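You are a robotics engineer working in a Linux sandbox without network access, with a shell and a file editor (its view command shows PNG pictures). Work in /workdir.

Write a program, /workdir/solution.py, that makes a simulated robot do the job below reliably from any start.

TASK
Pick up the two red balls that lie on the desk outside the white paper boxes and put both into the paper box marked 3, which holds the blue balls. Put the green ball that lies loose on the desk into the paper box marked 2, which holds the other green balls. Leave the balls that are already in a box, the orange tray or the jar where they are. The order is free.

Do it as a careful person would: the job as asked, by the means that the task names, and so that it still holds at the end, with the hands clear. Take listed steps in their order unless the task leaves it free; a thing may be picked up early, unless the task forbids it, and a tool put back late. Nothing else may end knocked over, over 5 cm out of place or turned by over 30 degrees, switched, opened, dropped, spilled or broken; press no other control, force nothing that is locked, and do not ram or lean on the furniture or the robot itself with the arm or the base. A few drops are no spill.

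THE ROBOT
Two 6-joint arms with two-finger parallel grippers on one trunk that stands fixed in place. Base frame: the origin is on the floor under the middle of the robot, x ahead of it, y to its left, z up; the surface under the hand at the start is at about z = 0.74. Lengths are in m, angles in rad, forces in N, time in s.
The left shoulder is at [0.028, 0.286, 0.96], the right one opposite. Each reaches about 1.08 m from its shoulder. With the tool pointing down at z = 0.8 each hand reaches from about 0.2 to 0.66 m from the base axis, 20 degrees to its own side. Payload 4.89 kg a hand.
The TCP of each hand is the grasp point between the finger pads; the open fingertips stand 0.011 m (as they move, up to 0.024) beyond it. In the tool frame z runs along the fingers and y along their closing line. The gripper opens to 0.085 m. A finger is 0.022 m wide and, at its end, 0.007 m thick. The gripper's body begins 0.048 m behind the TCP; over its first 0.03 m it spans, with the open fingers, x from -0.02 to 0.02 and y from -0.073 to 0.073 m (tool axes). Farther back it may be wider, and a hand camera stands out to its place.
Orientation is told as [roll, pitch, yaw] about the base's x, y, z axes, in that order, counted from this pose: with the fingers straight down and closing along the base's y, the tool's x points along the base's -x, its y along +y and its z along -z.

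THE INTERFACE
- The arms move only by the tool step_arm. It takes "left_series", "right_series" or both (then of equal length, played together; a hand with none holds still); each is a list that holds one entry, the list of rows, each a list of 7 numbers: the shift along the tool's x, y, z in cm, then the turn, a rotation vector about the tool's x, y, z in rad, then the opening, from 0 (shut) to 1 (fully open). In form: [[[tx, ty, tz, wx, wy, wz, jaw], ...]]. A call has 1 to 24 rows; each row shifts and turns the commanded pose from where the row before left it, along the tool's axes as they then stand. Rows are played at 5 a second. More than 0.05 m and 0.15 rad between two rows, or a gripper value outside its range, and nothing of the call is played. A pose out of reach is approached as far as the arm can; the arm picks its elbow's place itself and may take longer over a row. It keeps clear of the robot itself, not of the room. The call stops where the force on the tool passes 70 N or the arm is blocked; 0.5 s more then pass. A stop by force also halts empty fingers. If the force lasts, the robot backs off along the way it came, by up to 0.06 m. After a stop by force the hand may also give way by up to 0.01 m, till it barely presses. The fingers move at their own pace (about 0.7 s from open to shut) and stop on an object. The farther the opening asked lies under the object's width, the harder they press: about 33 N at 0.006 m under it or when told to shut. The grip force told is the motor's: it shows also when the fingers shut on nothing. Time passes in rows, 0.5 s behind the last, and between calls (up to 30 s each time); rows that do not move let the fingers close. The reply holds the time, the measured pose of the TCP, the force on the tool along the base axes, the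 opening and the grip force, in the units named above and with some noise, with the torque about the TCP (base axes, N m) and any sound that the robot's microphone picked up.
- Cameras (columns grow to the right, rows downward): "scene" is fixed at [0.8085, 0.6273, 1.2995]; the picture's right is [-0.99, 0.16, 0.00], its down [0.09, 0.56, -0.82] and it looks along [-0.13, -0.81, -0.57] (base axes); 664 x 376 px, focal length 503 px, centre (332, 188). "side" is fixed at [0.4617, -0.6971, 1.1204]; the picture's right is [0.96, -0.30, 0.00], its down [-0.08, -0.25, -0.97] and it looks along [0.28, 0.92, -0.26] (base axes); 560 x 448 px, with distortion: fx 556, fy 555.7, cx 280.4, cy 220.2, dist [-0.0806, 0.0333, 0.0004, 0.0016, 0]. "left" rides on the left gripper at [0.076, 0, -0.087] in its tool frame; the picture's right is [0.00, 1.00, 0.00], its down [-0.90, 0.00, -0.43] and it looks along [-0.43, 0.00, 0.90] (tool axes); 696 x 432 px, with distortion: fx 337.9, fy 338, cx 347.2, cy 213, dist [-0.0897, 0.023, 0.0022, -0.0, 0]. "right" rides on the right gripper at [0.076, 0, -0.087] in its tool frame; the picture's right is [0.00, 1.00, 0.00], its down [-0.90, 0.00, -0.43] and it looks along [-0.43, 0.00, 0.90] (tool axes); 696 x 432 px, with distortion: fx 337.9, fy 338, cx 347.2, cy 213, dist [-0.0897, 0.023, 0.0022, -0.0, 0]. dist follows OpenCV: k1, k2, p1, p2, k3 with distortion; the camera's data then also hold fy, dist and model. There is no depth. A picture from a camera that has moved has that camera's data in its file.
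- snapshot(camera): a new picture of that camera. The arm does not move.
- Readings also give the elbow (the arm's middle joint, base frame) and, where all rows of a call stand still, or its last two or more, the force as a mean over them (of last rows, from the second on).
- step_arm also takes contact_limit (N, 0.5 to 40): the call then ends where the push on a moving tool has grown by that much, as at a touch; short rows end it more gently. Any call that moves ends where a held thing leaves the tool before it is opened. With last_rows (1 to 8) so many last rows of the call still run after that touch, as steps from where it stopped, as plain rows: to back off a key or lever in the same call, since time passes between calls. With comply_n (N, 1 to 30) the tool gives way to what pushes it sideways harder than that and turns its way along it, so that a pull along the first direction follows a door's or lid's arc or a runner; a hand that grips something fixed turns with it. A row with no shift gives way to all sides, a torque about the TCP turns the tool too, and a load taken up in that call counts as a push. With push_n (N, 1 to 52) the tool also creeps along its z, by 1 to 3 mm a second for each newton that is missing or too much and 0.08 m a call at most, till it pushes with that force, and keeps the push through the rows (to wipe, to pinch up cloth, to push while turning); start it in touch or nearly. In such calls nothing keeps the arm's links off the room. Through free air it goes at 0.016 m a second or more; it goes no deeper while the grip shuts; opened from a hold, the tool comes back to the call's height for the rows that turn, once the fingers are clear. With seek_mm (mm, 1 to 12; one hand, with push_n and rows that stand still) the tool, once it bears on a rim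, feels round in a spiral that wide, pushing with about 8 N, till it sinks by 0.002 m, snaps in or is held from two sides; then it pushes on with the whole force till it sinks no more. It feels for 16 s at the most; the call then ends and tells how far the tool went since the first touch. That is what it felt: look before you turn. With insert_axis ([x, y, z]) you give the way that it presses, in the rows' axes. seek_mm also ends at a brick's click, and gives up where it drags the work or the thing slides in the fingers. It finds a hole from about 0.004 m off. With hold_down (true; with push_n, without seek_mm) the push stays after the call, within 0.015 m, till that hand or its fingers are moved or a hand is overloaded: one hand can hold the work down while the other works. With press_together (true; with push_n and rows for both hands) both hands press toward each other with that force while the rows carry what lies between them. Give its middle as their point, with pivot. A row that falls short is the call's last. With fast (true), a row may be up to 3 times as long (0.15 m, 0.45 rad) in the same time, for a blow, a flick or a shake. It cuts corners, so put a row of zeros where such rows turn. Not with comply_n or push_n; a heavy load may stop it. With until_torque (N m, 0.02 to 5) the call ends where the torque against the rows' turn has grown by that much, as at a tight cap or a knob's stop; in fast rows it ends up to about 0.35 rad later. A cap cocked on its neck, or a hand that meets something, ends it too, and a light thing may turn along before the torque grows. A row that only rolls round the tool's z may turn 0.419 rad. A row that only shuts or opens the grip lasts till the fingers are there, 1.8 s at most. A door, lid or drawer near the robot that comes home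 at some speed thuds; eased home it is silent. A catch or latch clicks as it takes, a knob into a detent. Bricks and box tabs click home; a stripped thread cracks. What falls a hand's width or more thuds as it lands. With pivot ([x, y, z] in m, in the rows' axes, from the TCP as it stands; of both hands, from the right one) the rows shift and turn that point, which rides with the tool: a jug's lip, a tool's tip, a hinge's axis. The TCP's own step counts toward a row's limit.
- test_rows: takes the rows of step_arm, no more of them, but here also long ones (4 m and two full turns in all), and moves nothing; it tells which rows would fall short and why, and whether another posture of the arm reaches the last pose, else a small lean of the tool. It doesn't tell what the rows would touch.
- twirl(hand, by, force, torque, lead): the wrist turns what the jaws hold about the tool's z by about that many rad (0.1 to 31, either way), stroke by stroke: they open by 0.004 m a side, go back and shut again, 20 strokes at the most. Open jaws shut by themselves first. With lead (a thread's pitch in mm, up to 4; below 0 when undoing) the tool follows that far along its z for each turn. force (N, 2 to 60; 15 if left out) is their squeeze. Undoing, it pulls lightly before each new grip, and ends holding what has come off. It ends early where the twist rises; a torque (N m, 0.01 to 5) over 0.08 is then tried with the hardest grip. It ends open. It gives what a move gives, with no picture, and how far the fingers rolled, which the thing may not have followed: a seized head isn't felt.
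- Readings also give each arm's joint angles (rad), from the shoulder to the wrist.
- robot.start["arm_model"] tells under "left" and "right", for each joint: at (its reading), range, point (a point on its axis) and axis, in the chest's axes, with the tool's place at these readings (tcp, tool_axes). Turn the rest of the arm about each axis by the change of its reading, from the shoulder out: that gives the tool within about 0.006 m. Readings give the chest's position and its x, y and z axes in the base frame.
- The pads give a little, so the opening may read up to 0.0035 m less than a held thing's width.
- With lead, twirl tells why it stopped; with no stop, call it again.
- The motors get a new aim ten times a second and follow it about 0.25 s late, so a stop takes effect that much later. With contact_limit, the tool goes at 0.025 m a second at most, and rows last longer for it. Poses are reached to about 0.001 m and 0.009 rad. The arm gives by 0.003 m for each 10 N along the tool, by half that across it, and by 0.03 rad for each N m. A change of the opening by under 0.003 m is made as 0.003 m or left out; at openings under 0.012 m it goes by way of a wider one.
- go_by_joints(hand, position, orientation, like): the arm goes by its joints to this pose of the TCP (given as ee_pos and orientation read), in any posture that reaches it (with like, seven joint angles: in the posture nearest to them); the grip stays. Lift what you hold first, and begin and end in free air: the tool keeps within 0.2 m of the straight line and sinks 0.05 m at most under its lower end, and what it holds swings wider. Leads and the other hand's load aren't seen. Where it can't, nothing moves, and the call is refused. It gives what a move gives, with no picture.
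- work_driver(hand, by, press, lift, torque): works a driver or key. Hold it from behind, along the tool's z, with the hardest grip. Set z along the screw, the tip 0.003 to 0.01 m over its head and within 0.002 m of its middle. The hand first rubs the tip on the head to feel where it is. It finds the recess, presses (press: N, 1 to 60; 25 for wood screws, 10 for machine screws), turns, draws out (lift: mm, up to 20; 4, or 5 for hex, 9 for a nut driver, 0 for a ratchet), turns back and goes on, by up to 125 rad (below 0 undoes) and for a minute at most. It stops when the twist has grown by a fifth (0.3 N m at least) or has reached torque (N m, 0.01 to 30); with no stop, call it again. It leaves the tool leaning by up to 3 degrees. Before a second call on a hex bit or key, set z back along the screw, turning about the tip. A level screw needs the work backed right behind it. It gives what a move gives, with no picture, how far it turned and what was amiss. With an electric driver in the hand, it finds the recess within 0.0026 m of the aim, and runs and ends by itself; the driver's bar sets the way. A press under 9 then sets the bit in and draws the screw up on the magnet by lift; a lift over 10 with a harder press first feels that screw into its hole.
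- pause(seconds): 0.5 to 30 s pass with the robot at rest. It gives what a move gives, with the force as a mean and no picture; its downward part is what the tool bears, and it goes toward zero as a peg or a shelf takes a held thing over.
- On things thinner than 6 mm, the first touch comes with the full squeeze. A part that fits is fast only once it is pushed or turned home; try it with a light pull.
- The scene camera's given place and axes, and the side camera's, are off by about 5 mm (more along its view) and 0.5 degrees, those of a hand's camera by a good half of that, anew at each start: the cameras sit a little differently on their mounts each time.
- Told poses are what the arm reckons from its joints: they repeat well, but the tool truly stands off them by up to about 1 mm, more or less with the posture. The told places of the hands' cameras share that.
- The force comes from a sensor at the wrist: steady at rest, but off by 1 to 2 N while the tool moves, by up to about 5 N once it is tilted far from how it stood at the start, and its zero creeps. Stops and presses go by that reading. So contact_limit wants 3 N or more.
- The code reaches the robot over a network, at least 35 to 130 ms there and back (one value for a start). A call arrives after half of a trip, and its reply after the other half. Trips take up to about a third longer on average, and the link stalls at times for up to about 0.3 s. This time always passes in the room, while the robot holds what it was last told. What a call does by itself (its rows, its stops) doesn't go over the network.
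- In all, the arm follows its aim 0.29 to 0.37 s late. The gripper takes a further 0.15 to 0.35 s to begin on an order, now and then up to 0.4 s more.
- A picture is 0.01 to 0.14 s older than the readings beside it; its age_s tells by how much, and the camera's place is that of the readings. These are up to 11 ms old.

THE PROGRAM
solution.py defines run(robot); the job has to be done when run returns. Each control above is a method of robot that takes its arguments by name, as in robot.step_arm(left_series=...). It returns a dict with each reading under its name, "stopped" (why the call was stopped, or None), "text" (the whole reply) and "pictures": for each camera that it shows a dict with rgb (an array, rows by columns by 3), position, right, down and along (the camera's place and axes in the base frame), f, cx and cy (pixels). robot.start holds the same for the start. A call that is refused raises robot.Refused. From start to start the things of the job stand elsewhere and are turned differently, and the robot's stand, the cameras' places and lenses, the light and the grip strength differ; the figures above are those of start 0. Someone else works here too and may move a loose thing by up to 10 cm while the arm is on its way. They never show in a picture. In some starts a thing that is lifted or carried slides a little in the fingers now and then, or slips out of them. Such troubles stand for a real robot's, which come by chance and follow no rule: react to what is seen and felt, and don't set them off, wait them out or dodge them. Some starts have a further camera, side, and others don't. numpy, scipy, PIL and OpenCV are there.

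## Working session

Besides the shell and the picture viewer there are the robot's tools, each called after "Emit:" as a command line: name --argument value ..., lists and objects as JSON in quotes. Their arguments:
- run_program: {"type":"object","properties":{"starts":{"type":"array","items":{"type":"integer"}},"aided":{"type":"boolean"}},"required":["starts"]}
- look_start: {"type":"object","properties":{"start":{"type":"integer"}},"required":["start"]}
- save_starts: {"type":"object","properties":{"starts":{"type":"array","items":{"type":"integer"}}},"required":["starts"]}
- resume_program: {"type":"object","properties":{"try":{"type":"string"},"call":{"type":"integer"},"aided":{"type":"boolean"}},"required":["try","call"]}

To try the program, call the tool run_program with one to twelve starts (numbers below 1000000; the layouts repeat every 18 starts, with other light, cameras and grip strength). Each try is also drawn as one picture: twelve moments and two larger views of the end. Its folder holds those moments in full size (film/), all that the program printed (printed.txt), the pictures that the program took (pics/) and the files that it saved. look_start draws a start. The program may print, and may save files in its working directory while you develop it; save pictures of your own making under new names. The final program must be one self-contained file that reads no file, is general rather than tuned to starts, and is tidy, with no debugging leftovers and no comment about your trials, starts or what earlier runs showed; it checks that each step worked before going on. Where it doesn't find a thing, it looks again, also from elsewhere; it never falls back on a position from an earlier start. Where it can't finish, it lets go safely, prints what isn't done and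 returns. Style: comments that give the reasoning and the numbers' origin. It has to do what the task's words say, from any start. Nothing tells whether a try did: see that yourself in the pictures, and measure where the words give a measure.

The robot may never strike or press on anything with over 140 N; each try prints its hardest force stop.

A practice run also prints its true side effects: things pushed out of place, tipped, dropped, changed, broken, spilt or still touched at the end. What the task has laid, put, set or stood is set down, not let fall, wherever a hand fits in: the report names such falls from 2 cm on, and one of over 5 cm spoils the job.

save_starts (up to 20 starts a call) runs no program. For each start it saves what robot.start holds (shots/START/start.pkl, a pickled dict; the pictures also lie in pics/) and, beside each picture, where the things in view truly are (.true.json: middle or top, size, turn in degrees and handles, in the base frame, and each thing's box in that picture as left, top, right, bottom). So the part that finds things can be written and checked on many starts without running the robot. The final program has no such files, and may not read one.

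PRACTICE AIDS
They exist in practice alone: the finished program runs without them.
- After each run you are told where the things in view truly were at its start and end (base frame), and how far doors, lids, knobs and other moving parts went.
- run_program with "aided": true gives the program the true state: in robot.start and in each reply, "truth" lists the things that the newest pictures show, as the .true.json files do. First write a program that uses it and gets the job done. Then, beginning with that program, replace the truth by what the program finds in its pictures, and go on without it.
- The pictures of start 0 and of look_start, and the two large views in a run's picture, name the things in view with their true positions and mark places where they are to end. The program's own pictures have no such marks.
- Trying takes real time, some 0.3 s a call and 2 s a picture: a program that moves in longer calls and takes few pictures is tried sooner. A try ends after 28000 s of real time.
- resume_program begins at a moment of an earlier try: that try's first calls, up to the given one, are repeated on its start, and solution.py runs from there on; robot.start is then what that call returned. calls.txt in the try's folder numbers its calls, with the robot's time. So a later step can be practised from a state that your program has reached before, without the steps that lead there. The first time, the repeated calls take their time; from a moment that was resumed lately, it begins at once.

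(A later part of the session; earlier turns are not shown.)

Emit:
run_program --starts '[2000,2001,2002,2003,2004,2005,2006,2007,2008,2009,2010,2011]'

```text
start 2000: the program ran to its end; ended at 233 s after 103 calls; force stops 0; side effects: none; picture: runs/016_start2000/film.png
truly, at the start (base frame, m): ball middle [0.784, -0.089, 0.748], turned 59.0 degrees; paper box middle [0.886, 0.128, 0.764], turned -135.0 degrees; ball middle [0.783, -0.054, 0.748], turned -11.0 degrees; ball middle [0.864, 0.018, 0.748], turned -28.0 degrees; paper box middle [0.723, 0.063, 0.764], turned -155.0 degrees; plastic bag middle [0.634, -0.424, 0.886]; large gear wheel middle [0.622, -0.385, 0.825], turned -90.0 degrees; pen button middle [0.604, 0.097, 0.745], slid to -0.0 (shut 0.0, open 0.006); ballpoint pen middle [0.659, 0.113, 0.745], turned 108.0 degrees; joining pin middle [0.725, -0.372, 0.824], turned 24.0 degrees; small gear wheel middle [0.687, -0.418, 0.825], turned -90.0 degrees; joining pin middle [0.743, -0.362, 0.824], turned 70.0 degrees; small model wheel middle [0.725, -0.403, 0.831], turned -90.0 degrees; ball middle [0.732, 0.081, 0.749], turned -90.0 degrees; insulating tape roll middle [0.663, -0.252, 0.749], turned -90.0 degrees; three-hole strut middle [0.752, -0.406, 0.826], turned -86.0 degrees
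truly, at the end (base frame, m): ball middle [0.876, 0.158, 0.749], turned 6.0 degrees; paper box middle [0.886, 0.128, 0.764], turned -135.0 degrees; ball middle [0.906, 0.113, 0.749], turned 43.0 degrees; ball middle [0.724, 0.056, 0.749], turned -28.0 degrees; paper box middle [0.723, 0.063, 0.764], turned -155.0 degrees; plastic bag middle [0.634, -0.424, 0.886]; large gear wheel middle [0.622, -0.385, 0.825], turned -90.0 degrees; small gear wheel middle [0.687, -0.418, 0.825], turned -90.0 degrees; small model wheel middle [0.725, -0.403, 0.831], turned -90.0 degrees; five-hole strut middle [0.644, -0.543, 0.826], turned 4.0 degrees; joining pin middle [0.743, -0.362, 0.824], turned 70.0 degrees; five-hole strut middle [0.645, -0.559, 0.826], turned 7.0 degrees; three-hole strut middle [0.752, -0.406, 0.826], turned -86.0 degrees; sorting tray middle [0.727, -0.528, 0.84], turned -86.0 degrees; five-hole strut middle [0.646, -0.575, 0.826], turned 10.0 degrees; square axle middle [0.792, -0.4, 0.834], turned -154.0 degrees
truly, parts that move: pen button slides from 0 (shut) to 6 (open) mm: -0 at the start, -0 to -0 on the way, -0 at the end; grave key slides from 0 (shut) to 3 (open) mm: -0 at the start, -0 to -0 on the way, -0 at the end
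The three balls are in their boxes.

start 2001: the program ran to its end; ended at 234 s after 102 calls; force stops 0; side effects: none; picture: runs/016_start2001/film.png
truly, at the start (base frame, m): ball middle [0.832, -0.04, 0.748], turned -90.0 degrees; paper box middle [0.836, 0.128, 0.764], turned -135.0 degrees; ball middle [0.743, -0.059, 0.748], turned 19.0 degrees; ball middle [0.812, 0.006, 0.748], turned 154.0 degrees; paper box middle [0.673, 0.063, 0.764], turned -155.0 degrees; plastic bag middle [0.584, -0.424, 0.886]; large gear wheel middle [0.572, -0.385, 0.825], turned -90.0 degrees; joining pin middle [0.675, -0.372, 0.824], turned 24.0 degrees; joining pin middle [0.693, -0.362, 0.824], turned 70.0 degrees; ballpoint pen middle [0.609, 0.113, 0.745], turned 108.0 degrees; small model wheel middle [0.675, -0.403, 0.831], turned -90.0 degrees; pen button middle [0.554, 0.097, 0.745], slid to -0.0 (shut 0.0, open 0.006); small gear wheel middle [0.637, -0.418, 0.825], turned -90.0 degrees; three-hole strut middle [0.738, -0.379, 0.826], turned -8.0 degrees; three-hole strut middle [0.702, -0.406, 0.826], turned -86.0 degrees; ball middle [0.682, 0.081, 0.749], turned -90.0 degrees
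truly, at the end (base frame, m): ball middle [0.855, 0.113, 0.749], turned -92.0 degrees; paper box middle [0.836, 0.128, 0.764], turned -135.0 degrees; ball middle [0.823, 0.156, 0.749], turned -8.0 degrees; ball middle [0.675, 0.057, 0.749], turned 155.0 degrees; paper box middle [0.673, 0.063, 0.764], turned -155.0 degrees; plastic bag middle [0.584, -0.424, 0.886]; large gear wheel middle [0.572, -0.385, 0.825], turned -90.0 degrees; small gear wheel middle [0.637, -0.418, 0.825], turned -90.0 degrees; small model wheel middle [0.675, -0.403, 0.831], turned -90.0 degrees; joining pin middle [0.675, -0.372, 0.824], turned 24.0 degrees; joining pin middle [0.693, -0.362, 0.824], turned 70.0 degrees; three-hole strut middle [0.702, -0.406, 0.826], turned -86.0 degrees; five-hole strut middle [0.594, -0.543, 0.826], turned 4.0 degrees; sorting tray middle [0.677, -0.528, 0.84], turned -86.0 degrees; square axle middle [0.742, -0.4, 0.834], turned -154.0 degrees; five-hole strut middle [0.595, -0.559, 0.826], turned 7.0 degrees
truly, parts that move: pen button slides from 0 (shut) to 6 (open) mm: -0 at the start, -0 to -0 on the way, -0 at the end; escape key slides from 0 (shut) to 3 (open) mm: -0 at the start, -0 to -0 on the way, -0 at the end; grave key slides from 0 (shut) to 3 (open) mm: -0 at the start, -0 to -0 on the way, -0 at the end; control key slides from 0 (shut) to 3 (open) mm: -0 at the start, -0 to -0 on the way, -0 at the end; function key slides from 0 (shut) to 3 (open) mm: -0 at the start, -0 to -0 on the way, -0 at the end; alt key slides from 0 (shut) to 3 (open) mm: -0 at the start, -0 to -0 on the way, -0 at the end; shift key slides from 0 (shut) to 3 (open) mm: -0 at the start, -0 to -0 on the way, -0 at the end
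The three balls are in their boxes.

start 2002: the program ran to its end; ended at 234 s after 102 calls; force stops 0; side effects: none; picture: runs/016_start2002/film.png
truly, at the start (base frame, m): ball middle [0.775, -0.152, 0.748], turned -109.0 degrees; paper box middle [0.836, 0.078, 0.764], turned -135.0 degrees; ball middle [0.808, -0.129, 0.748], turned 15.0 degrees; ball middle [0.79, -0.056, 0.748], turned 27.0 degrees; paper box middle [0.673, 0.013, 0.764], turned -155.0 degrees; plastic bag middle [0.584, -0.474, 0.886]; joining pin middle [0.675, -0.422, 0.824], turned 24.0 degrees; insulating tape roll middle [0.613, -0.302, 0.749], turned -90.0 degrees; large gear wheel middle [0.572, -0.435, 0.825], turned -90.0 degrees; paper box middle [0.624, -0.144, 0.763], turned -145.0 degrees; small model wheel middle [0.675, -0.453, 0.831], turned -90.0 degrees; ball middle [0.592, -0.14, 0.749], turned -90.0 degrees; three-hole strut middle [0.738, -0.429, 0.826], turned -8.0 degrees; small gear wheel middle [0.637, -0.468, 0.825], turned -90.0 degrees; three-hole strut middle [0.702, -0.456, 0.826], turned -86.0 degrees; joining pin middle [0.756, -0.434, 0.832], turned -35.0 degrees
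truly, at the end (base frame, m): ball middle [0.846, 0.059, 0.749], turned -162.0 degrees; paper box middle [0.836, 0.078, 0.764], turned -135.0 degrees; ball middle [0.823, 0.107, 0.749], turned 23.0 degrees; ball middle [0.671, 0.01, 0.749], turned 28.0 degrees; paper box middle [0.673, 0.013, 0.764], turned -155.0 degrees; plastic bag middle [0.584, -0.474, 0.886]; large gear wheel middle [0.572, -0.435, 0.825], turned -90.0 degrees; small gear wheel middle [0.637, -0.468, 0.825], turned -90.0 degrees; joining pin middle [0.675, -0.422, 0.824], turned 24.0 degrees; small model wheel middle [0.675, -0.453, 0.831], turned -90.0 degrees; square axle middle [0.742, -0.45, 0.834], turned -154.0 degrees; sorting tray middle [0.677, -0.578, 0.84], turned -86.0 degrees; five-hole strut middle [0.594, -0.593, 0.826], turned 4.0 degrees; four-hole strut middle [0.761, -0.465, 0.834], turned 7.0 degrees; whiteboard marker middle [0.642, -0.371, 0.749], turned -76.0 degrees; insulating tape roll middle [0.613, -0.302, 0.749], turned -90.0 degrees
truly, parts that move: pen button slides from 0 (shut) to 6 (open) mm: -0 at the start, -0 to -0 on the way, -0 at the end; escape key slides from 0 (shut) to 3 (open) mm: -0 at the start, -0 to -0 on the way, -0 at the end; grave key slides from 0 (shut) to 3 (open) mm: -0 at the start, -0 to -0 on the way, -0 at the end; monitor input button slides from 0 (shut) to 1 (open) mm: -0 at the start, -0 to -0 on the way, -0 at the end; tab key slides from 0 (shut) to 3 (open) mm: -0 at the start, -0 to -0 on the way, -0 at the end
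The three balls are in their boxes.

start 2003: the program ran to its end; ended at 233 s after 102 calls; force stops 0; side effects: none; picture: runs/016_start2003/film.png
truly, at the start (base frame, m): ball middle [0.929, -0.118, 0.748], turned 12.0 degrees; paper box middle [0.836, 0.078, 0.764], turned -135.0 degrees; ball middle [0.845, -0.104, 0.748], turned 122.0 degrees; ball middle [0.805, -0.053, 0.748], turned -2.0 degrees; paper box middle [0.673, 0.013, 0.764], turned -155.0 degrees; joining pin middle [0.693, -0.412, 0.824], turned 70.0 degrees; joining pin middle [0.675, -0.422, 0.824], turned 24.0 degrees; plastic bag middle [0.584, -0.474, 0.886]; small model wheel middle [0.675, -0.453, 0.831], turned -90.0 degrees; three-hole strut middle [0.738, -0.429, 0.826], turned -8.0 degrees; large gear wheel middle [0.572, -0.435, 0.825], turned -90.0 degrees; joining pin middle [0.756, -0.434, 0.832], turned -35.0 degrees; three-hole strut middle [0.702, -0.456, 0.826], turned -86.0 degrees; square axle middle [0.742, -0.45, 0.834], turned -154.0 degrees; axle collar middle [0.752, -0.441, 0.827], turned -90.0 degrees; small gear wheel middle [0.637, -0.468, 0.825], turned -90.0 degrees
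truly, at the end (base frame, m): ball middle [0.818, 0.095, 0.749], turned -43.0 degrees; paper box middle [0.836, 0.078, 0.764], turned -135.0 degrees; ball middle [0.849, 0.056, 0.749], turned 127.0 degrees; ball middle [0.673, 0.009, 0.749], turned -1.0 degrees; paper box middle [0.673, 0.013, 0.764], turned -155.0 degrees; plastic bag middle [0.584, -0.474, 0.886]; large gear wheel middle [0.572, -0.435, 0.825], turned -90.0 degrees; small gear wheel middle [0.637, -0.468, 0.825], turned -90.0 degrees; joining pin middle [0.675, -0.422, 0.824], turned 24.0 degrees; small model wheel middle [0.675, -0.453, 0.831], turned -90.0 degrees; square axle middle [0.742, -0.45, 0.834], turned -154.0 degrees; sorting tray middle [0.677, -0.578, 0.84], turned -86.0 degrees; five-hole strut middle [0.594, -0.593, 0.826], turned 4.0 degrees; four-hole strut middle [0.761, -0.465, 0.834], turned 7.0 degrees; whiteboard marker middle [0.642, -0.371, 0.749], turned -76.0 degrees; insulating tape roll middle [0.613, -0.302, 0.749], turned -90.0 degrees
truly, parts that move: pen button slides from 0 (shut) to 6 (open) mm: -0 at the start, -0 to -0 on the way, -0 at the end; grave key slides from 0 (shut) to 3 (open) mm: -0 at the start, -0 to -0 on the way, -0 at the end; escape key slides from 0 (shut) to 3 (open) mm: -0 at the start, -0 to -0 on the way, -0 at the end; monitor input button slides from 0 (shut) to 1 (open) mm: -0 at the start, -0 to -0 on the way, -0 at the end; monitor dimmer button slides from 0 (shut) to 1 (open) mm: -0 at the start, -0 to -0 on the way, -0 at the end; monitor brighter button slides from 0 (shut) to 1 (open) mm: -0 at the start, -0 to -0 on the way, -0 at the end; one key slides from 0 (shut) to 3 (open) mm: -0 at the start, -0 to -0 on the way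, -0 at the end
The three balls are in their boxes.

start 2004: the program ran to its end; ended at 226 s after 101 calls; force stops 0; side effects: none; picture: runs/016_start2004/film.png
truly, at the start (base frame, m): ball middle [0.942, 0.063, 0.748], turned -88.0 degrees; paper box middle [0.836, 0.028, 0.764], turned -135.0 degrees; ball middle [0.867, -0.179, 0.748], turned -135.0 degrees; ball middle [0.737, -0.15, 0.748], turned 72.0 degrees; paper box middle [0.673, -0.037, 0.764], turned -155.0 degrees; plastic bag middle [0.584, -0.524, 0.886]; large gear wheel middle [0.572, -0.485, 0.825], turned -90.0 degrees; joining pin middle [0.675, -0.472, 0.824], turned 24.0 degrees; small model wheel middle [0.675, -0.503, 0.831], turned -90.0 degrees; small gear wheel middle [0.637, -0.518, 0.825], turned -90.0 degrees; insulating tape roll middle [0.613, -0.352, 0.749], turned -90.0 degrees; three-hole strut middle [0.702, -0.506, 0.826], turned -86.0 degrees; whiteboard marker middle [0.642, -0.421, 0.749], turned -76.0 degrees; paper box middle [0.624, -0.194, 0.763], turned -145.0 degrees; ball middle [0.592, -0.19, 0.749], turned -90.0 degrees; marker cap middle [0.696, -0.409, 0.748], turned -76.0 degrees
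truly, at the end (base frame, m): ball middle [0.816, 0.047, 0.749], turned -147.0 degrees; paper box middle [0.836, 0.028, 0.764], turned -135.0 degrees; ball middle [0.854, 0.01, 0.749], turned -80.0 degrees; ball middle [0.673, -0.042, 0.749], turned 69.0 degrees; paper box middle [0.673, -0.037, 0.764], turned -155.0 degrees; plastic bag middle [0.584, -0.524, 0.886]; large gear wheel middle [0.572, -0.485, 0.825], turned -90.0 degrees; joining pin middle [0.675, -0.472, 0.824], turned 24.0 degrees; small gear wheel middle [0.637, -0.518, 0.825], turned -90.0 degrees; joining pin middle [0.693, -0.462, 0.824], turned 70.0 degrees; small model wheel middle [0.675, -0.503, 0.831], turned -90.0 degrees; three-hole strut middle [0.702, -0.506, 0.826], turned -86.0 degrees; three-hole strut middle [0.738, -0.479, 0.826], turned -8.0 degrees; square axle middle [0.742, -0.5, 0.834], turned -154.0 degrees; insulating tape roll middle [0.613, -0.352, 0.749], turned -90.0 degrees; joining pin middle [0.756, -0.484, 0.832], turned -35.0 degrees
truly, parts that move: pen button slides from 0 (shut) to 6 (open) mm: -0 at the start, -0 to -0 on the way, -0 at the end; monitor input button slides from 0 (shut) to 1 (open) mm: -0 at the start, -0 to -0 on the way, -0 at the end; escape key slides from 0 (shut) to 3 (open) mm: -0 at the start, -0 to -0 on the way, -0 at the end; grave key slides from 0 (shut) to 3 (open) mm: -0 at the start, -0 to -0 on the way, -0 at the end; monitor dimmer button slides from 0 (shut) to 1 (open) mm: -0 at the start, -0 to -0 on the way, -0 at the end; tab key slides from 0 (shut) to 3 (open) mm: -0 at the start, -0 to -0 on the way, -0 at the end; one key slides from 0 (shut) to 3 (open) mm: -0 at the start, -0 to -0 on the way, -0 at the end
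The three balls are in their boxes.

start 2005: the program ran to its end; ended at 228 s after 100 calls; force stops 0; side effects: none; picture: runs/016_start2005/film.png
truly, at the start (base frame, m): ball middle [0.91, -0.074, 0.748], turned 54.0 degrees; paper box middle [0.886, 0.128, 0.764], turned -135.0 degrees; ball middle [0.874, -0.07, 0.748], turned -77.0 degrees; ball middle [0.911, -0.013, 0.748], turned -89.0 degrees; paper box middle [0.723, 0.063, 0.764], turned -155.0 degrees; plastic bag middle [0.634, -0.424, 0.886]; large gear wheel middle [0.622, -0.385, 0.825], turned -90.0 degrees; joining pin middle [0.725, -0.372, 0.824], turned 24.0 degrees; insulating tape roll middle [0.663, -0.252, 0.749], turned -90.0 degrees; small model wheel middle [0.725, -0.403, 0.831], turned -90.0 degrees; small gear wheel middle [0.687, -0.418, 0.825], turned -90.0 degrees; three-hole strut middle [0.752, -0.406, 0.826], turned -86.0 degrees; paper box middle [0.674, -0.094, 0.763], turned -145.0 degrees; whiteboard marker middle [0.692, -0.321, 0.749], turned -76.0 degrees; square axle middle [0.792, -0.4, 0.834], turned -154.0 degrees; ball middle [0.642, -0.09, 0.749], turned -90.0 degrees
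truly, at the end (base frame, m): ball middle [0.866, 0.155, 0.749], turned 77.0 degrees; paper box middle [0.886, 0.128, 0.764], turned -135.0 degrees; ball middle [0.904, 0.11, 0.749], turned -79.0 degrees; ball middle [0.724, 0.052, 0.749], turned -79.0 degrees; paper box middle [0.723, 0.063, 0.764], turned -155.0 degrees; plastic bag middle [0.634, -0.424, 0.886]; large gear wheel middle [0.622, -0.385, 0.825], turned -90.0 degrees; small model wheel middle [0.725, -0.403, 0.831], turned -90.0 degrees; sorting tray middle [0.727, -0.528, 0.84], turned -86.0 degrees; whiteboard marker middle [0.692, -0.321, 0.749], turned -76.0 degrees; parts tub middle [0.727, -0.528, 0.805], turned -86.0 degrees; four-hole strut middle [0.811, -0.415, 0.834], turned 7.0 degrees; insulating tape roll middle [0.663, -0.252, 0.749], turned -90.0 degrees; marker cap middle [0.746, -0.309, 0.748], turned -76.0 degrees; bent strut middle [0.779, -0.579, 0.837], turned -75.0 degrees; bent strut middle [0.836, -0.565, 0.842], turned -82.0 degrees
truly, parts that move: pen button slides from 0 (shut) to 6 (open) mm: -0 at the start, -0 to -0 on the way, -0 at the end; monitor input button slides from 0 (shut) to 1 (open) mm: -0 at the start, -0 to -0 on the way, -0 at the end; escape key slides from 0 (shut) to 3 (open) mm: -0 at the start, -0 to -0 on the way, -0 at the end; grave key slides from 0 (shut) to 3 (open) mm: -0 at the start, -0 to -0 on the way, -0 at the end
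The three balls are in their boxes.

start 2006: the program ran to its end; ended at 236 s after 102 calls; force stops 0; side effects: none; picture: runs/016_start2006/film.png
truly, at the start (base frame, m): ball middle [0.81, -0.059, 0.748], turned 70.0 degrees; paper box middle [0.836, 0.078, 0.764], turned -135.0 degrees; ball middle [0.778, -0.173, 0.748], turned -83.0 degrees; ball middle [0.852, -0.103, 0.748], turned 127.0 degrees; paper box middle [0.673, 0.013, 0.764], turned -155.0 degrees; insulating tape roll middle [0.613, -0.302, 0.749], turned -90.0 degrees; paper box middle [0.624, -0.144, 0.763], turned -145.0 degrees; large gear wheel middle [0.572, -0.435, 0.825], turned -90.0 degrees; ball middle [0.592, -0.14, 0.749], turned -90.0 degrees; plastic bag middle [0.584, -0.474, 0.886]; whiteboard marker middle [0.642, -0.371, 0.749], turned -76.0 degrees; small model wheel middle [0.675, -0.453, 0.831], turned -90.0 degrees; small gear wheel middle [0.637, -0.468, 0.825], turned -90.0 degrees; marker cap middle [0.696, -0.359, 0.748], turned -76.0 degrees; three-hole strut middle [0.702, -0.456, 0.826], turned -86.0 degrees; pen button middle [0.554, 0.047, 0.745], slid to -0.0 (shut 0.0, open 0.006)
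truly, at the end (base frame, m): ball middle [0.847, 0.058, 0.749], turned 73.0 degrees; paper box middle [0.836, 0.078, 0.764], turned -135.0 degrees; ball middle [0.817, 0.098, 0.749], turned -116.0 degrees; ball middle [0.674, 0.008, 0.749], turned 125.0 degrees; paper box middle [0.673, 0.013, 0.764], turned -155.0 degrees; plastic bag middle [0.584, -0.474, 0.886]; large gear wheel middle [0.572, -0.435, 0.825], turned -90.0 degrees; small gear wheel middle [0.637, -0.468, 0.825], turned -90.0 degrees; joining pin middle [0.675, -0.422, 0.824], turned 24.0 degrees; small model wheel middle [0.675, -0.453, 0.831], turned -90.0 degrees; joining pin middle [0.693, -0.412, 0.824], turned 70.0 degrees; three-hole strut middle [0.702, -0.456, 0.826], turned -86.0 degrees; square axle middle [0.742, -0.45, 0.834], turned -154.0 degrees; three-hole strut middle [0.738, -0.429, 0.826], turned -8.0 degrees; joining pin middle [0.738, -0.461, 0.829], turned 6.0 degrees; joining pin middle [0.756, -0.434, 0.832], turned -35.0 degrees
truly, parts that move: pen button slides from 0 (shut) to 6 (open) mm: -0 at the start, -0 to -0 on the way, -0 at the end; monitor input button slides from 0 (shut) to 1 (open) mm: -0 at the start, -0 to -0 on the way, -0 at the end; escape key slides from 0 (shut) to 3 (open) mm: -0 at the start, -0 to -0 on the way, -0 at the end; grave key slides from 0 (shut) to 3 (open) mm: -0 at the start, -0 to -0 on the way, -0 at the end; control key slides from 0 (shut) to 3 (open) mm: -0 at the start, -0 to -0 on the way, -0 at the end; function key slides from 0 (shut) to 3 (open) mm: -0 at the start, -0 to -0 on the way, -0 at the end; tab key slides from 0 (shut) to 3 (open) mm: -0 at the start, -0 to -0 on the way, -0 at the end; caps lock key slides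 from 0 (shut) to 3 (open) mm: -0 at the start, -0 to -0 on the way, -0 at the end
The three balls are in their boxes.

start 2007: the program ran to its end; ended at 218 s after 100 calls; force stops 0; side effects: none; picture: runs/016_start2007/film.png
truly, at the start (base frame, m): ball middle [0.97, -0.065, 0.748], turned 91.0 degrees; paper box middle [0.886, 0.128, 0.764], turned -135.0 degrees; ball middle [0.854, -0.057, 0.748], turned 138.0 degrees; ball middle [0.886, -0.053, 0.748], turned 6.0 degrees; paper box middle [0.723, 0.063, 0.764], turned -155.0 degrees; plastic bag middle [0.634, -0.424, 0.886]; large gear wheel middle [0.622, -0.385, 0.825], turned -90.0 degrees; joining pin middle [0.725, -0.372, 0.824], turned 24.0 degrees; joining pin middle [0.743, -0.362, 0.824], turned 70.0 degrees; small model wheel middle [0.725, -0.403, 0.831], turned -90.0 degrees; small gear wheel middle [0.687, -0.418, 0.825], turned -90.0 degrees; three-hole strut middle [0.752, -0.406, 0.826], turned -86.0 degrees; three-hole strut middle [0.788, -0.379, 0.826], turned -8.0 degrees; square axle middle [0.792, -0.4, 0.834], turned -154.0 degrees; pen button middle [0.604, 0.097, 0.745], slid to -0.0 (shut 0.0, open 0.006); joining pin middle [0.806, -0.384, 0.832], turned -35.0 degrees
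truly, at the end (base frame, m): ball middle [0.862, 0.151, 0.749], turned 64.0 degrees; paper box middle [0.886, 0.128, 0.764], turned -135.0 degrees; ball middle [0.906, 0.115, 0.749], turned 136.0 degrees; ball middle [0.722, 0.06, 0.749], turned 46.0 degrees; paper box middle [0.723, 0.063, 0.764], turned -155.0 degrees; plastic bag middle [0.634, -0.424, 0.886]; large gear wheel middle [0.622, -0.385, 0.825], turned -90.0 degrees; small gear wheel middle [0.687, -0.418, 0.825], turned -90.0 degrees; small model wheel middle [0.725, -0.403, 0.831], turned -90.0 degrees; sorting tray middle [0.727, -0.528, 0.84], turned -86.0 degrees; square axle middle [0.792, -0.4, 0.834], turned -154.0 degrees; whiteboard marker middle [0.692, -0.321, 0.749], turned -76.0 degrees; parts tub middle [0.727, -0.528, 0.805], turned -86.0 degrees; four-hole strut middle [0.811, -0.415, 0.834], turned 7.0 degrees; insulating tape roll middle [0.663, -0.252, 0.749], turned -90.0 degrees; marker cap middle [0.746, -0.309, 0.748], turned -76.0 degrees
truly, parts that move: pen button slides from 0 (shut) to 6 (open) mm: -0 at the start, -0 to -0 on the way, -0 at the end; monitor input button slides from 0 (shut) to 1 (open) mm: -0 at the start, -0 to -0 on the way, -0 at the end; escape key slides from 0 (shut) to 3 (open) mm: -0 at the start, -0 to -0 on the way, -0 at the end; grave key slides from 0 (shut) to 3 (open) mm: -0 at the start, -0 to -0 on the way, -0 at the end; monitor dimmer button slides from 0 (shut) to 1 (open) mm: -0 at the start, -0 to -0 on the way, -0 at the end
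The three balls are in their boxes.

start 2008: the program ran to its end; ended at 255 s after 113 calls; force stops 0; side effects: none; picture: runs/016_start2008/film.png
truly, at the start (base frame, m): ball middle [0.84, -0.158, 0.748], turned 97.0 degrees; paper box middle [0.936, 0.078, 0.764], turned -135.0 degrees; ball middle [0.963, -0.051, 0.748], turned 27.0 degrees; ball middle [0.869, -0.123, 0.748], turned 24.0 degrees; paper box middle [0.773, 0.013, 0.764], turned -155.0 degrees; plastic bag middle [0.684, -0.474, 0.886]; large gear wheel middle [0.672, -0.435, 0.825], turned -90.0 degrees; joining pin middle [0.775, -0.422, 0.824], turned 24.0 degrees; joining pin middle [0.793, -0.412, 0.824], turned 70.0 degrees; small model wheel middle [0.775, -0.453, 0.831], turned -90.0 degrees; small gear wheel middle [0.737, -0.468, 0.825], turned -90.0 degrees; three-hole strut middle [0.802, -0.456, 0.826], turned -86.0 degrees; three-hole strut middle [0.838, -0.429, 0.826], turned -8.0 degrees; square axle middle [0.842, -0.451, 0.834], turned -154.0 degrees; joining pin middle [0.856, -0.434, 0.832], turned -35.0 degrees; axle collar middle [0.852, -0.441, 0.827], turned -90.0 degrees
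truly, at the end (base frame, m): ball middle [0.951, 0.063, 0.749], turned 57.0 degrees; paper box middle [0.936, 0.078, 0.764], turned -135.0 degrees; ball middle [0.912, 0.103, 0.749], turned 29.0 degrees; ball middle [0.774, 0.007, 0.749], turned 14.0 degrees; paper box middle [0.773, 0.013, 0.764], turned -155.0 degrees; plastic bag middle [0.684, -0.474, 0.886]; large gear wheel middle [0.672, -0.435, 0.825], turned -90.0 degrees; small gear wheel middle [0.737, -0.468, 0.825], turned -90.0 degrees; small model wheel middle [0.775, -0.453, 0.831], turned -90.0 degrees; three-hole strut middle [0.802, -0.456, 0.826], turned -86.0 degrees; five-hole strut middle [0.695, -0.609, 0.826], turned 7.0 degrees; insulating tape roll middle [0.713, -0.303, 0.749], turned -90.0 degrees; whiteboard marker middle [0.742, -0.371, 0.749], turned -76.0 degrees; sorting tray middle [0.777, -0.578, 0.84], turned -86.0 degrees; five-hole strut middle [0.696, -0.625, 0.826], turned 10.0 degrees; square axle middle [0.842, -0.451, 0.834], turned -154.0 degrees
truly, parts that move: pen button slides from 0 (shut) to 6 (open) mm: -0 at the start, -0 to -0 on the way, -0 at the end; escape key slides from 0 (shut) to 3 (open) mm: -0 at the start, -0 to -0 on the way, -0 at the end; grave key slides from 0 (shut) to 3 (open) mm: -0 at the start, -0 to -0 on the way, -0 at the end; monitor input button slides from 0 (shut) to 1 (open) mm: -0 at the start, -0 to -0 on the way, -0 at the end; control key slides from 0 (shut) to 3 (open) mm: -0 at the start, -0 to -0 on the way, -0 at the end; tab key slides from 0 (shut) to 3 (open) mm: -0 at the start, -0 to -0 on the way, -0 at the end; shift key slides from 0 (shut) to 3 (open) mm: -0 at the start, -0 to -0 on the way, -0 at the end
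The three balls are in their boxes.

start 2009: the program ran to its end; ended at 224 s after 101 calls; force stops 0; side effects: none; picture: runs/016_start2009/film.png
truly, at the start (base frame, m): ball middle [0.9, -0.027, 0.748], turned 157.0 degrees; paper box middle [0.936, 0.078, 0.764], turned -135.0 degrees; ball middle [0.942, -0.119, 0.748], turned -151.0 degrees; ball middle [0.935, -0.054, 0.748], turned 139.0 degrees; paper box middle [0.773, 0.013, 0.764], turned -155.0 degrees; large gear wheel middle [0.672, -0.435, 0.825], turned -90.0 degrees; plastic bag middle [0.684, -0.474, 0.886]; ball middle [0.692, -0.14, 0.749], turned -90.0 degrees; paper box middle [0.724, -0.144, 0.763], turned -145.0 degrees; insulating tape roll middle [0.713, -0.303, 0.749], turned -90.0 degrees; pen button middle [0.654, 0.047, 0.745], slid to -0.0 (shut 0.0, open 0.006); ballpoint pen middle [0.709, 0.063, 0.745], turned 108.0 degrees; whiteboard marker middle [0.742, -0.371, 0.749], turned -76.0 degrees; marker cap middle [0.796, -0.359, 0.748], turned -76.0 degrees; ball middle [0.765, -0.016, 0.749], turned -90.0 degrees; ball middle [0.782, 0.031, 0.749], turned -90.0 degrees
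truly, at the end (base frame, m): ball middle [0.953, 0.064, 0.749], turned 95.0 degrees; paper box middle [0.936, 0.078, 0.764], turned -135.0 degrees; ball middle [0.909, 0.094, 0.749], turned -150.0 degrees; ball middle [0.772, 0.006, 0.749], turned -160.0 degrees; paper box middle [0.773, 0.013, 0.764], turned -155.0 degrees; plastic bag middle [0.684, -0.474, 0.886]; large gear wheel middle [0.672, -0.435, 0.825], turned -90.0 degrees; insulating tape roll middle [0.713, -0.303, 0.749], turned -90.0 degrees; whiteboard marker middle [0.742, -0.371, 0.749], turned -76.0 degrees; sorting tray middle [0.777, -0.578, 0.84], turned -86.0 degrees; parts tub middle [0.777, -0.578, 0.805], turned -86.0 degrees; marker cap middle [0.796, -0.359, 0.748], turned -76.0 degrees; ball middle [0.692, -0.14, 0.749], turned -90.0 degrees; paper box middle [0.724, -0.144, 0.763], turned -145.0 degrees
truly, parts that move: pen button slides from 0 (shut) to 6 (open) mm: -0 at the start, -0 to -0 on the way, -0 at the end; grave key slides from 0 (shut) to 3 (open) mm: -0 at the start, -0 to -0 on the way, -0 at the end; escape key slides from 0 (shut) to 3 (open) mm: -0 at the start, -0 to -0 on the way, -0 at the end; tab key slides from 0 (shut) to 3 (open) mm: -0 at the start, -0 to -0 on the way, -0 at the end; monitor input button slides from 0 (shut) to 1 (open) mm: -0 at the start, -0 to -0 on the way, -0 at the end
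The three balls are in their boxes.

start 2010: the program ran to its end; ended at 237 s after 102 calls; force stops 0; side effects: none; picture: runs/016_start2010/film.png
truly, at the start (base frame, m): ball middle [0.792, -0.178, 0.748], turned 160.0 degrees; paper box middle [0.886, 0.078, 0.764], turned -135.0 degrees; ball middle [0.882, -0.09, 0.748], turned -32.0 degrees; ball middle [0.793, -0.118, 0.748], turned 28.0 degrees; paper box middle [0.723, 0.013, 0.764], turned -155.0 degrees; plastic bag middle [0.634, -0.474, 0.886]; large gear wheel middle [0.622, -0.435, 0.825], turned -90.0 degrees; joining pin middle [0.725, -0.422, 0.824], turned 24.0 degrees; small gear wheel middle [0.687, -0.468, 0.825], turned -90.0 degrees; small model wheel middle [0.725, -0.453, 0.831], turned -90.0 degrees; joining pin middle [0.743, -0.412, 0.824], turned 70.0 degrees; three-hole strut middle [0.752, -0.456, 0.826], turned -86.0 degrees; three-hole strut middle [0.788, -0.429, 0.826], turned -8.0 degrees; square axle middle [0.792, -0.45, 0.834], turned -154.0 degrees; joining pin middle [0.806, -0.434, 0.832], turned -35.0 degrees; joining pin middle [0.788, -0.461, 0.829], turned 6.0 degrees
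truly, at the end (base frame, m): ball middle [0.907, 0.065, 0.749], turned 164.0 degrees; paper box middle [0.886, 0.078, 0.764], turned -135.0 degrees; ball middle [0.861, 0.097, 0.749], turned -35.0 degrees; ball middle [0.725, 0.009, 0.749], turned 25.0 degrees; paper box middle [0.723, 0.013, 0.764], turned -155.0 degrees; plastic bag middle [0.634, -0.474, 0.886]; large gear wheel middle [0.622, -0.435, 0.825], turned -90.0 degrees; small model wheel middle [0.725, -0.453, 0.831], turned -90.0 degrees; whiteboard marker middle [0.692, -0.371, 0.749], turned -76.0 degrees; sorting tray middle [0.727, -0.578, 0.84], turned -86.0 degrees; insulating tape roll middle [0.663, -0.302, 0.749], turned -90.0 degrees; four-hole strut middle [0.811, -0.465, 0.834], turned 7.0 degrees; parts tub middle [0.727, -0.578, 0.805], turned -86.0 degrees; marker cap middle [0.746, -0.359, 0.748], turned -76.0 degrees; ball middle [0.642, -0.14, 0.749], turned -90.0 degrees; paper box middle [0.674, -0.144, 0.763], turned -145.0 degrees
truly, parts that move: pen button slides from 0 (shut) to 6 (open) mm: -0 at the start, -0 to -0 on the way, -0 at the end; grave key slides from 0 (shut) to 3 (open) mm: -0 at the start, -0 to -0 on the way, -0 at the end; escape key slides from 0 (shut) to 3 (open) mm: -0 at the start, -0 to -0 on the way, -0 at the end; tab key slides from 0 (shut) to 3 (open) mm: -0 at the start, -0 to -0 on the way, -0 at the end; control key slides from 0 (shut) to 3 (open) mm: -0 at the start, -0 to -0 on the way, -0 at the end; caps lock key slides from 0 (shut) to 3 (open) mm: -0 at the start, -0 to -0 on the way, -0 at the end
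The three balls are in their boxes.

start 2011: the program ran to its end; ended at 224 s after 100 calls; force stops 0; side effects: none; picture: runs/016_start2011/film.png
truly, at the start (base frame, m): ball middle [0.8, -0.143, 0.748], turned 115.0 degrees; paper box middle [0.886, 0.078, 0.764], turned -135.0 degrees; ball middle [0.842, -0.117, 0.748], turned 75.0 degrees; ball middle [0.741, 0.119, 0.748], turned 88.0 degrees; paper box middle [0.723, 0.013, 0.764], turned -155.0 degrees; plastic bag middle [0.634, -0.474, 0.886]; joining pin middle [0.725, -0.422, 0.824], turned 24.0 degrees; joining pin middle [0.743, -0.412, 0.824], turned 70.0 degrees; small model wheel middle [0.725, -0.453, 0.831], turned -90.0 degrees; large gear wheel middle [0.622, -0.435, 0.825], turned -90.0 degrees; small gear wheel middle [0.687, -0.468, 0.825], turned -90.0 degrees; three-hole strut middle [0.752, -0.456, 0.826], turned -86.0 degrees; three-hole strut middle [0.788, -0.429, 0.826], turned -8.0 degrees; square axle middle [0.792, -0.45, 0.834], turned -154.0 degrees; joining pin middle [0.806, -0.434, 0.832], turned -35.0 degrees; joining pin middle [0.788, -0.461, 0.829], turned 6.0 degrees
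truly, at the end (base frame, m): ball middle [0.896, 0.058, 0.749], turned 75.0 degrees; paper box middle [0.886, 0.078, 0.764], turned -135.0 degrees; ball middle [0.876, 0.105, 0.749], turned 73.0 degrees; ball middle [0.725, 0.005, 0.749], turned 68.0 degrees; paper box middle [0.723, 0.013, 0.764], turned -155.0 degrees; plastic bag middle [0.634, -0.474, 0.886]; large gear wheel middle [0.622, -0.435, 0.825], turned -90.0 degrees; small gear wheel middle [0.687, -0.468, 0.825], turned -90.0 degrees; small model wheel middle [0.725, -0.453, 0.831], turned -90.0 degrees; square axle middle [0.792, -0.45, 0.834], turned -154.0 degrees; sorting tray middle [0.727, -0.578, 0.84], turned -86.0 degrees; whiteboard marker middle [0.692, -0.371, 0.749], turned -76.0 degrees; insulating tape roll middle [0.663, -0.302, 0.749], turned -90.0 degrees; four-hole strut middle [0.811, -0.465, 0.834], turned 7.0 degrees; parts tub middle [0.727, -0.578, 0.805], turned -86.0 degrees; marker cap middle [0.746, -0.359, 0.748], turned -76.0 degrees
truly, parts that move: pen button slides from 0 (shut) to 6 (open) mm: -0 at the start, -0 to -0 on the way, -0 at the end; grave key slides from 0 (shut) to 3 (open) mm: -0 at the start, -0 to -0 on the way, -0 at the end
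The three balls are in their boxes.
```

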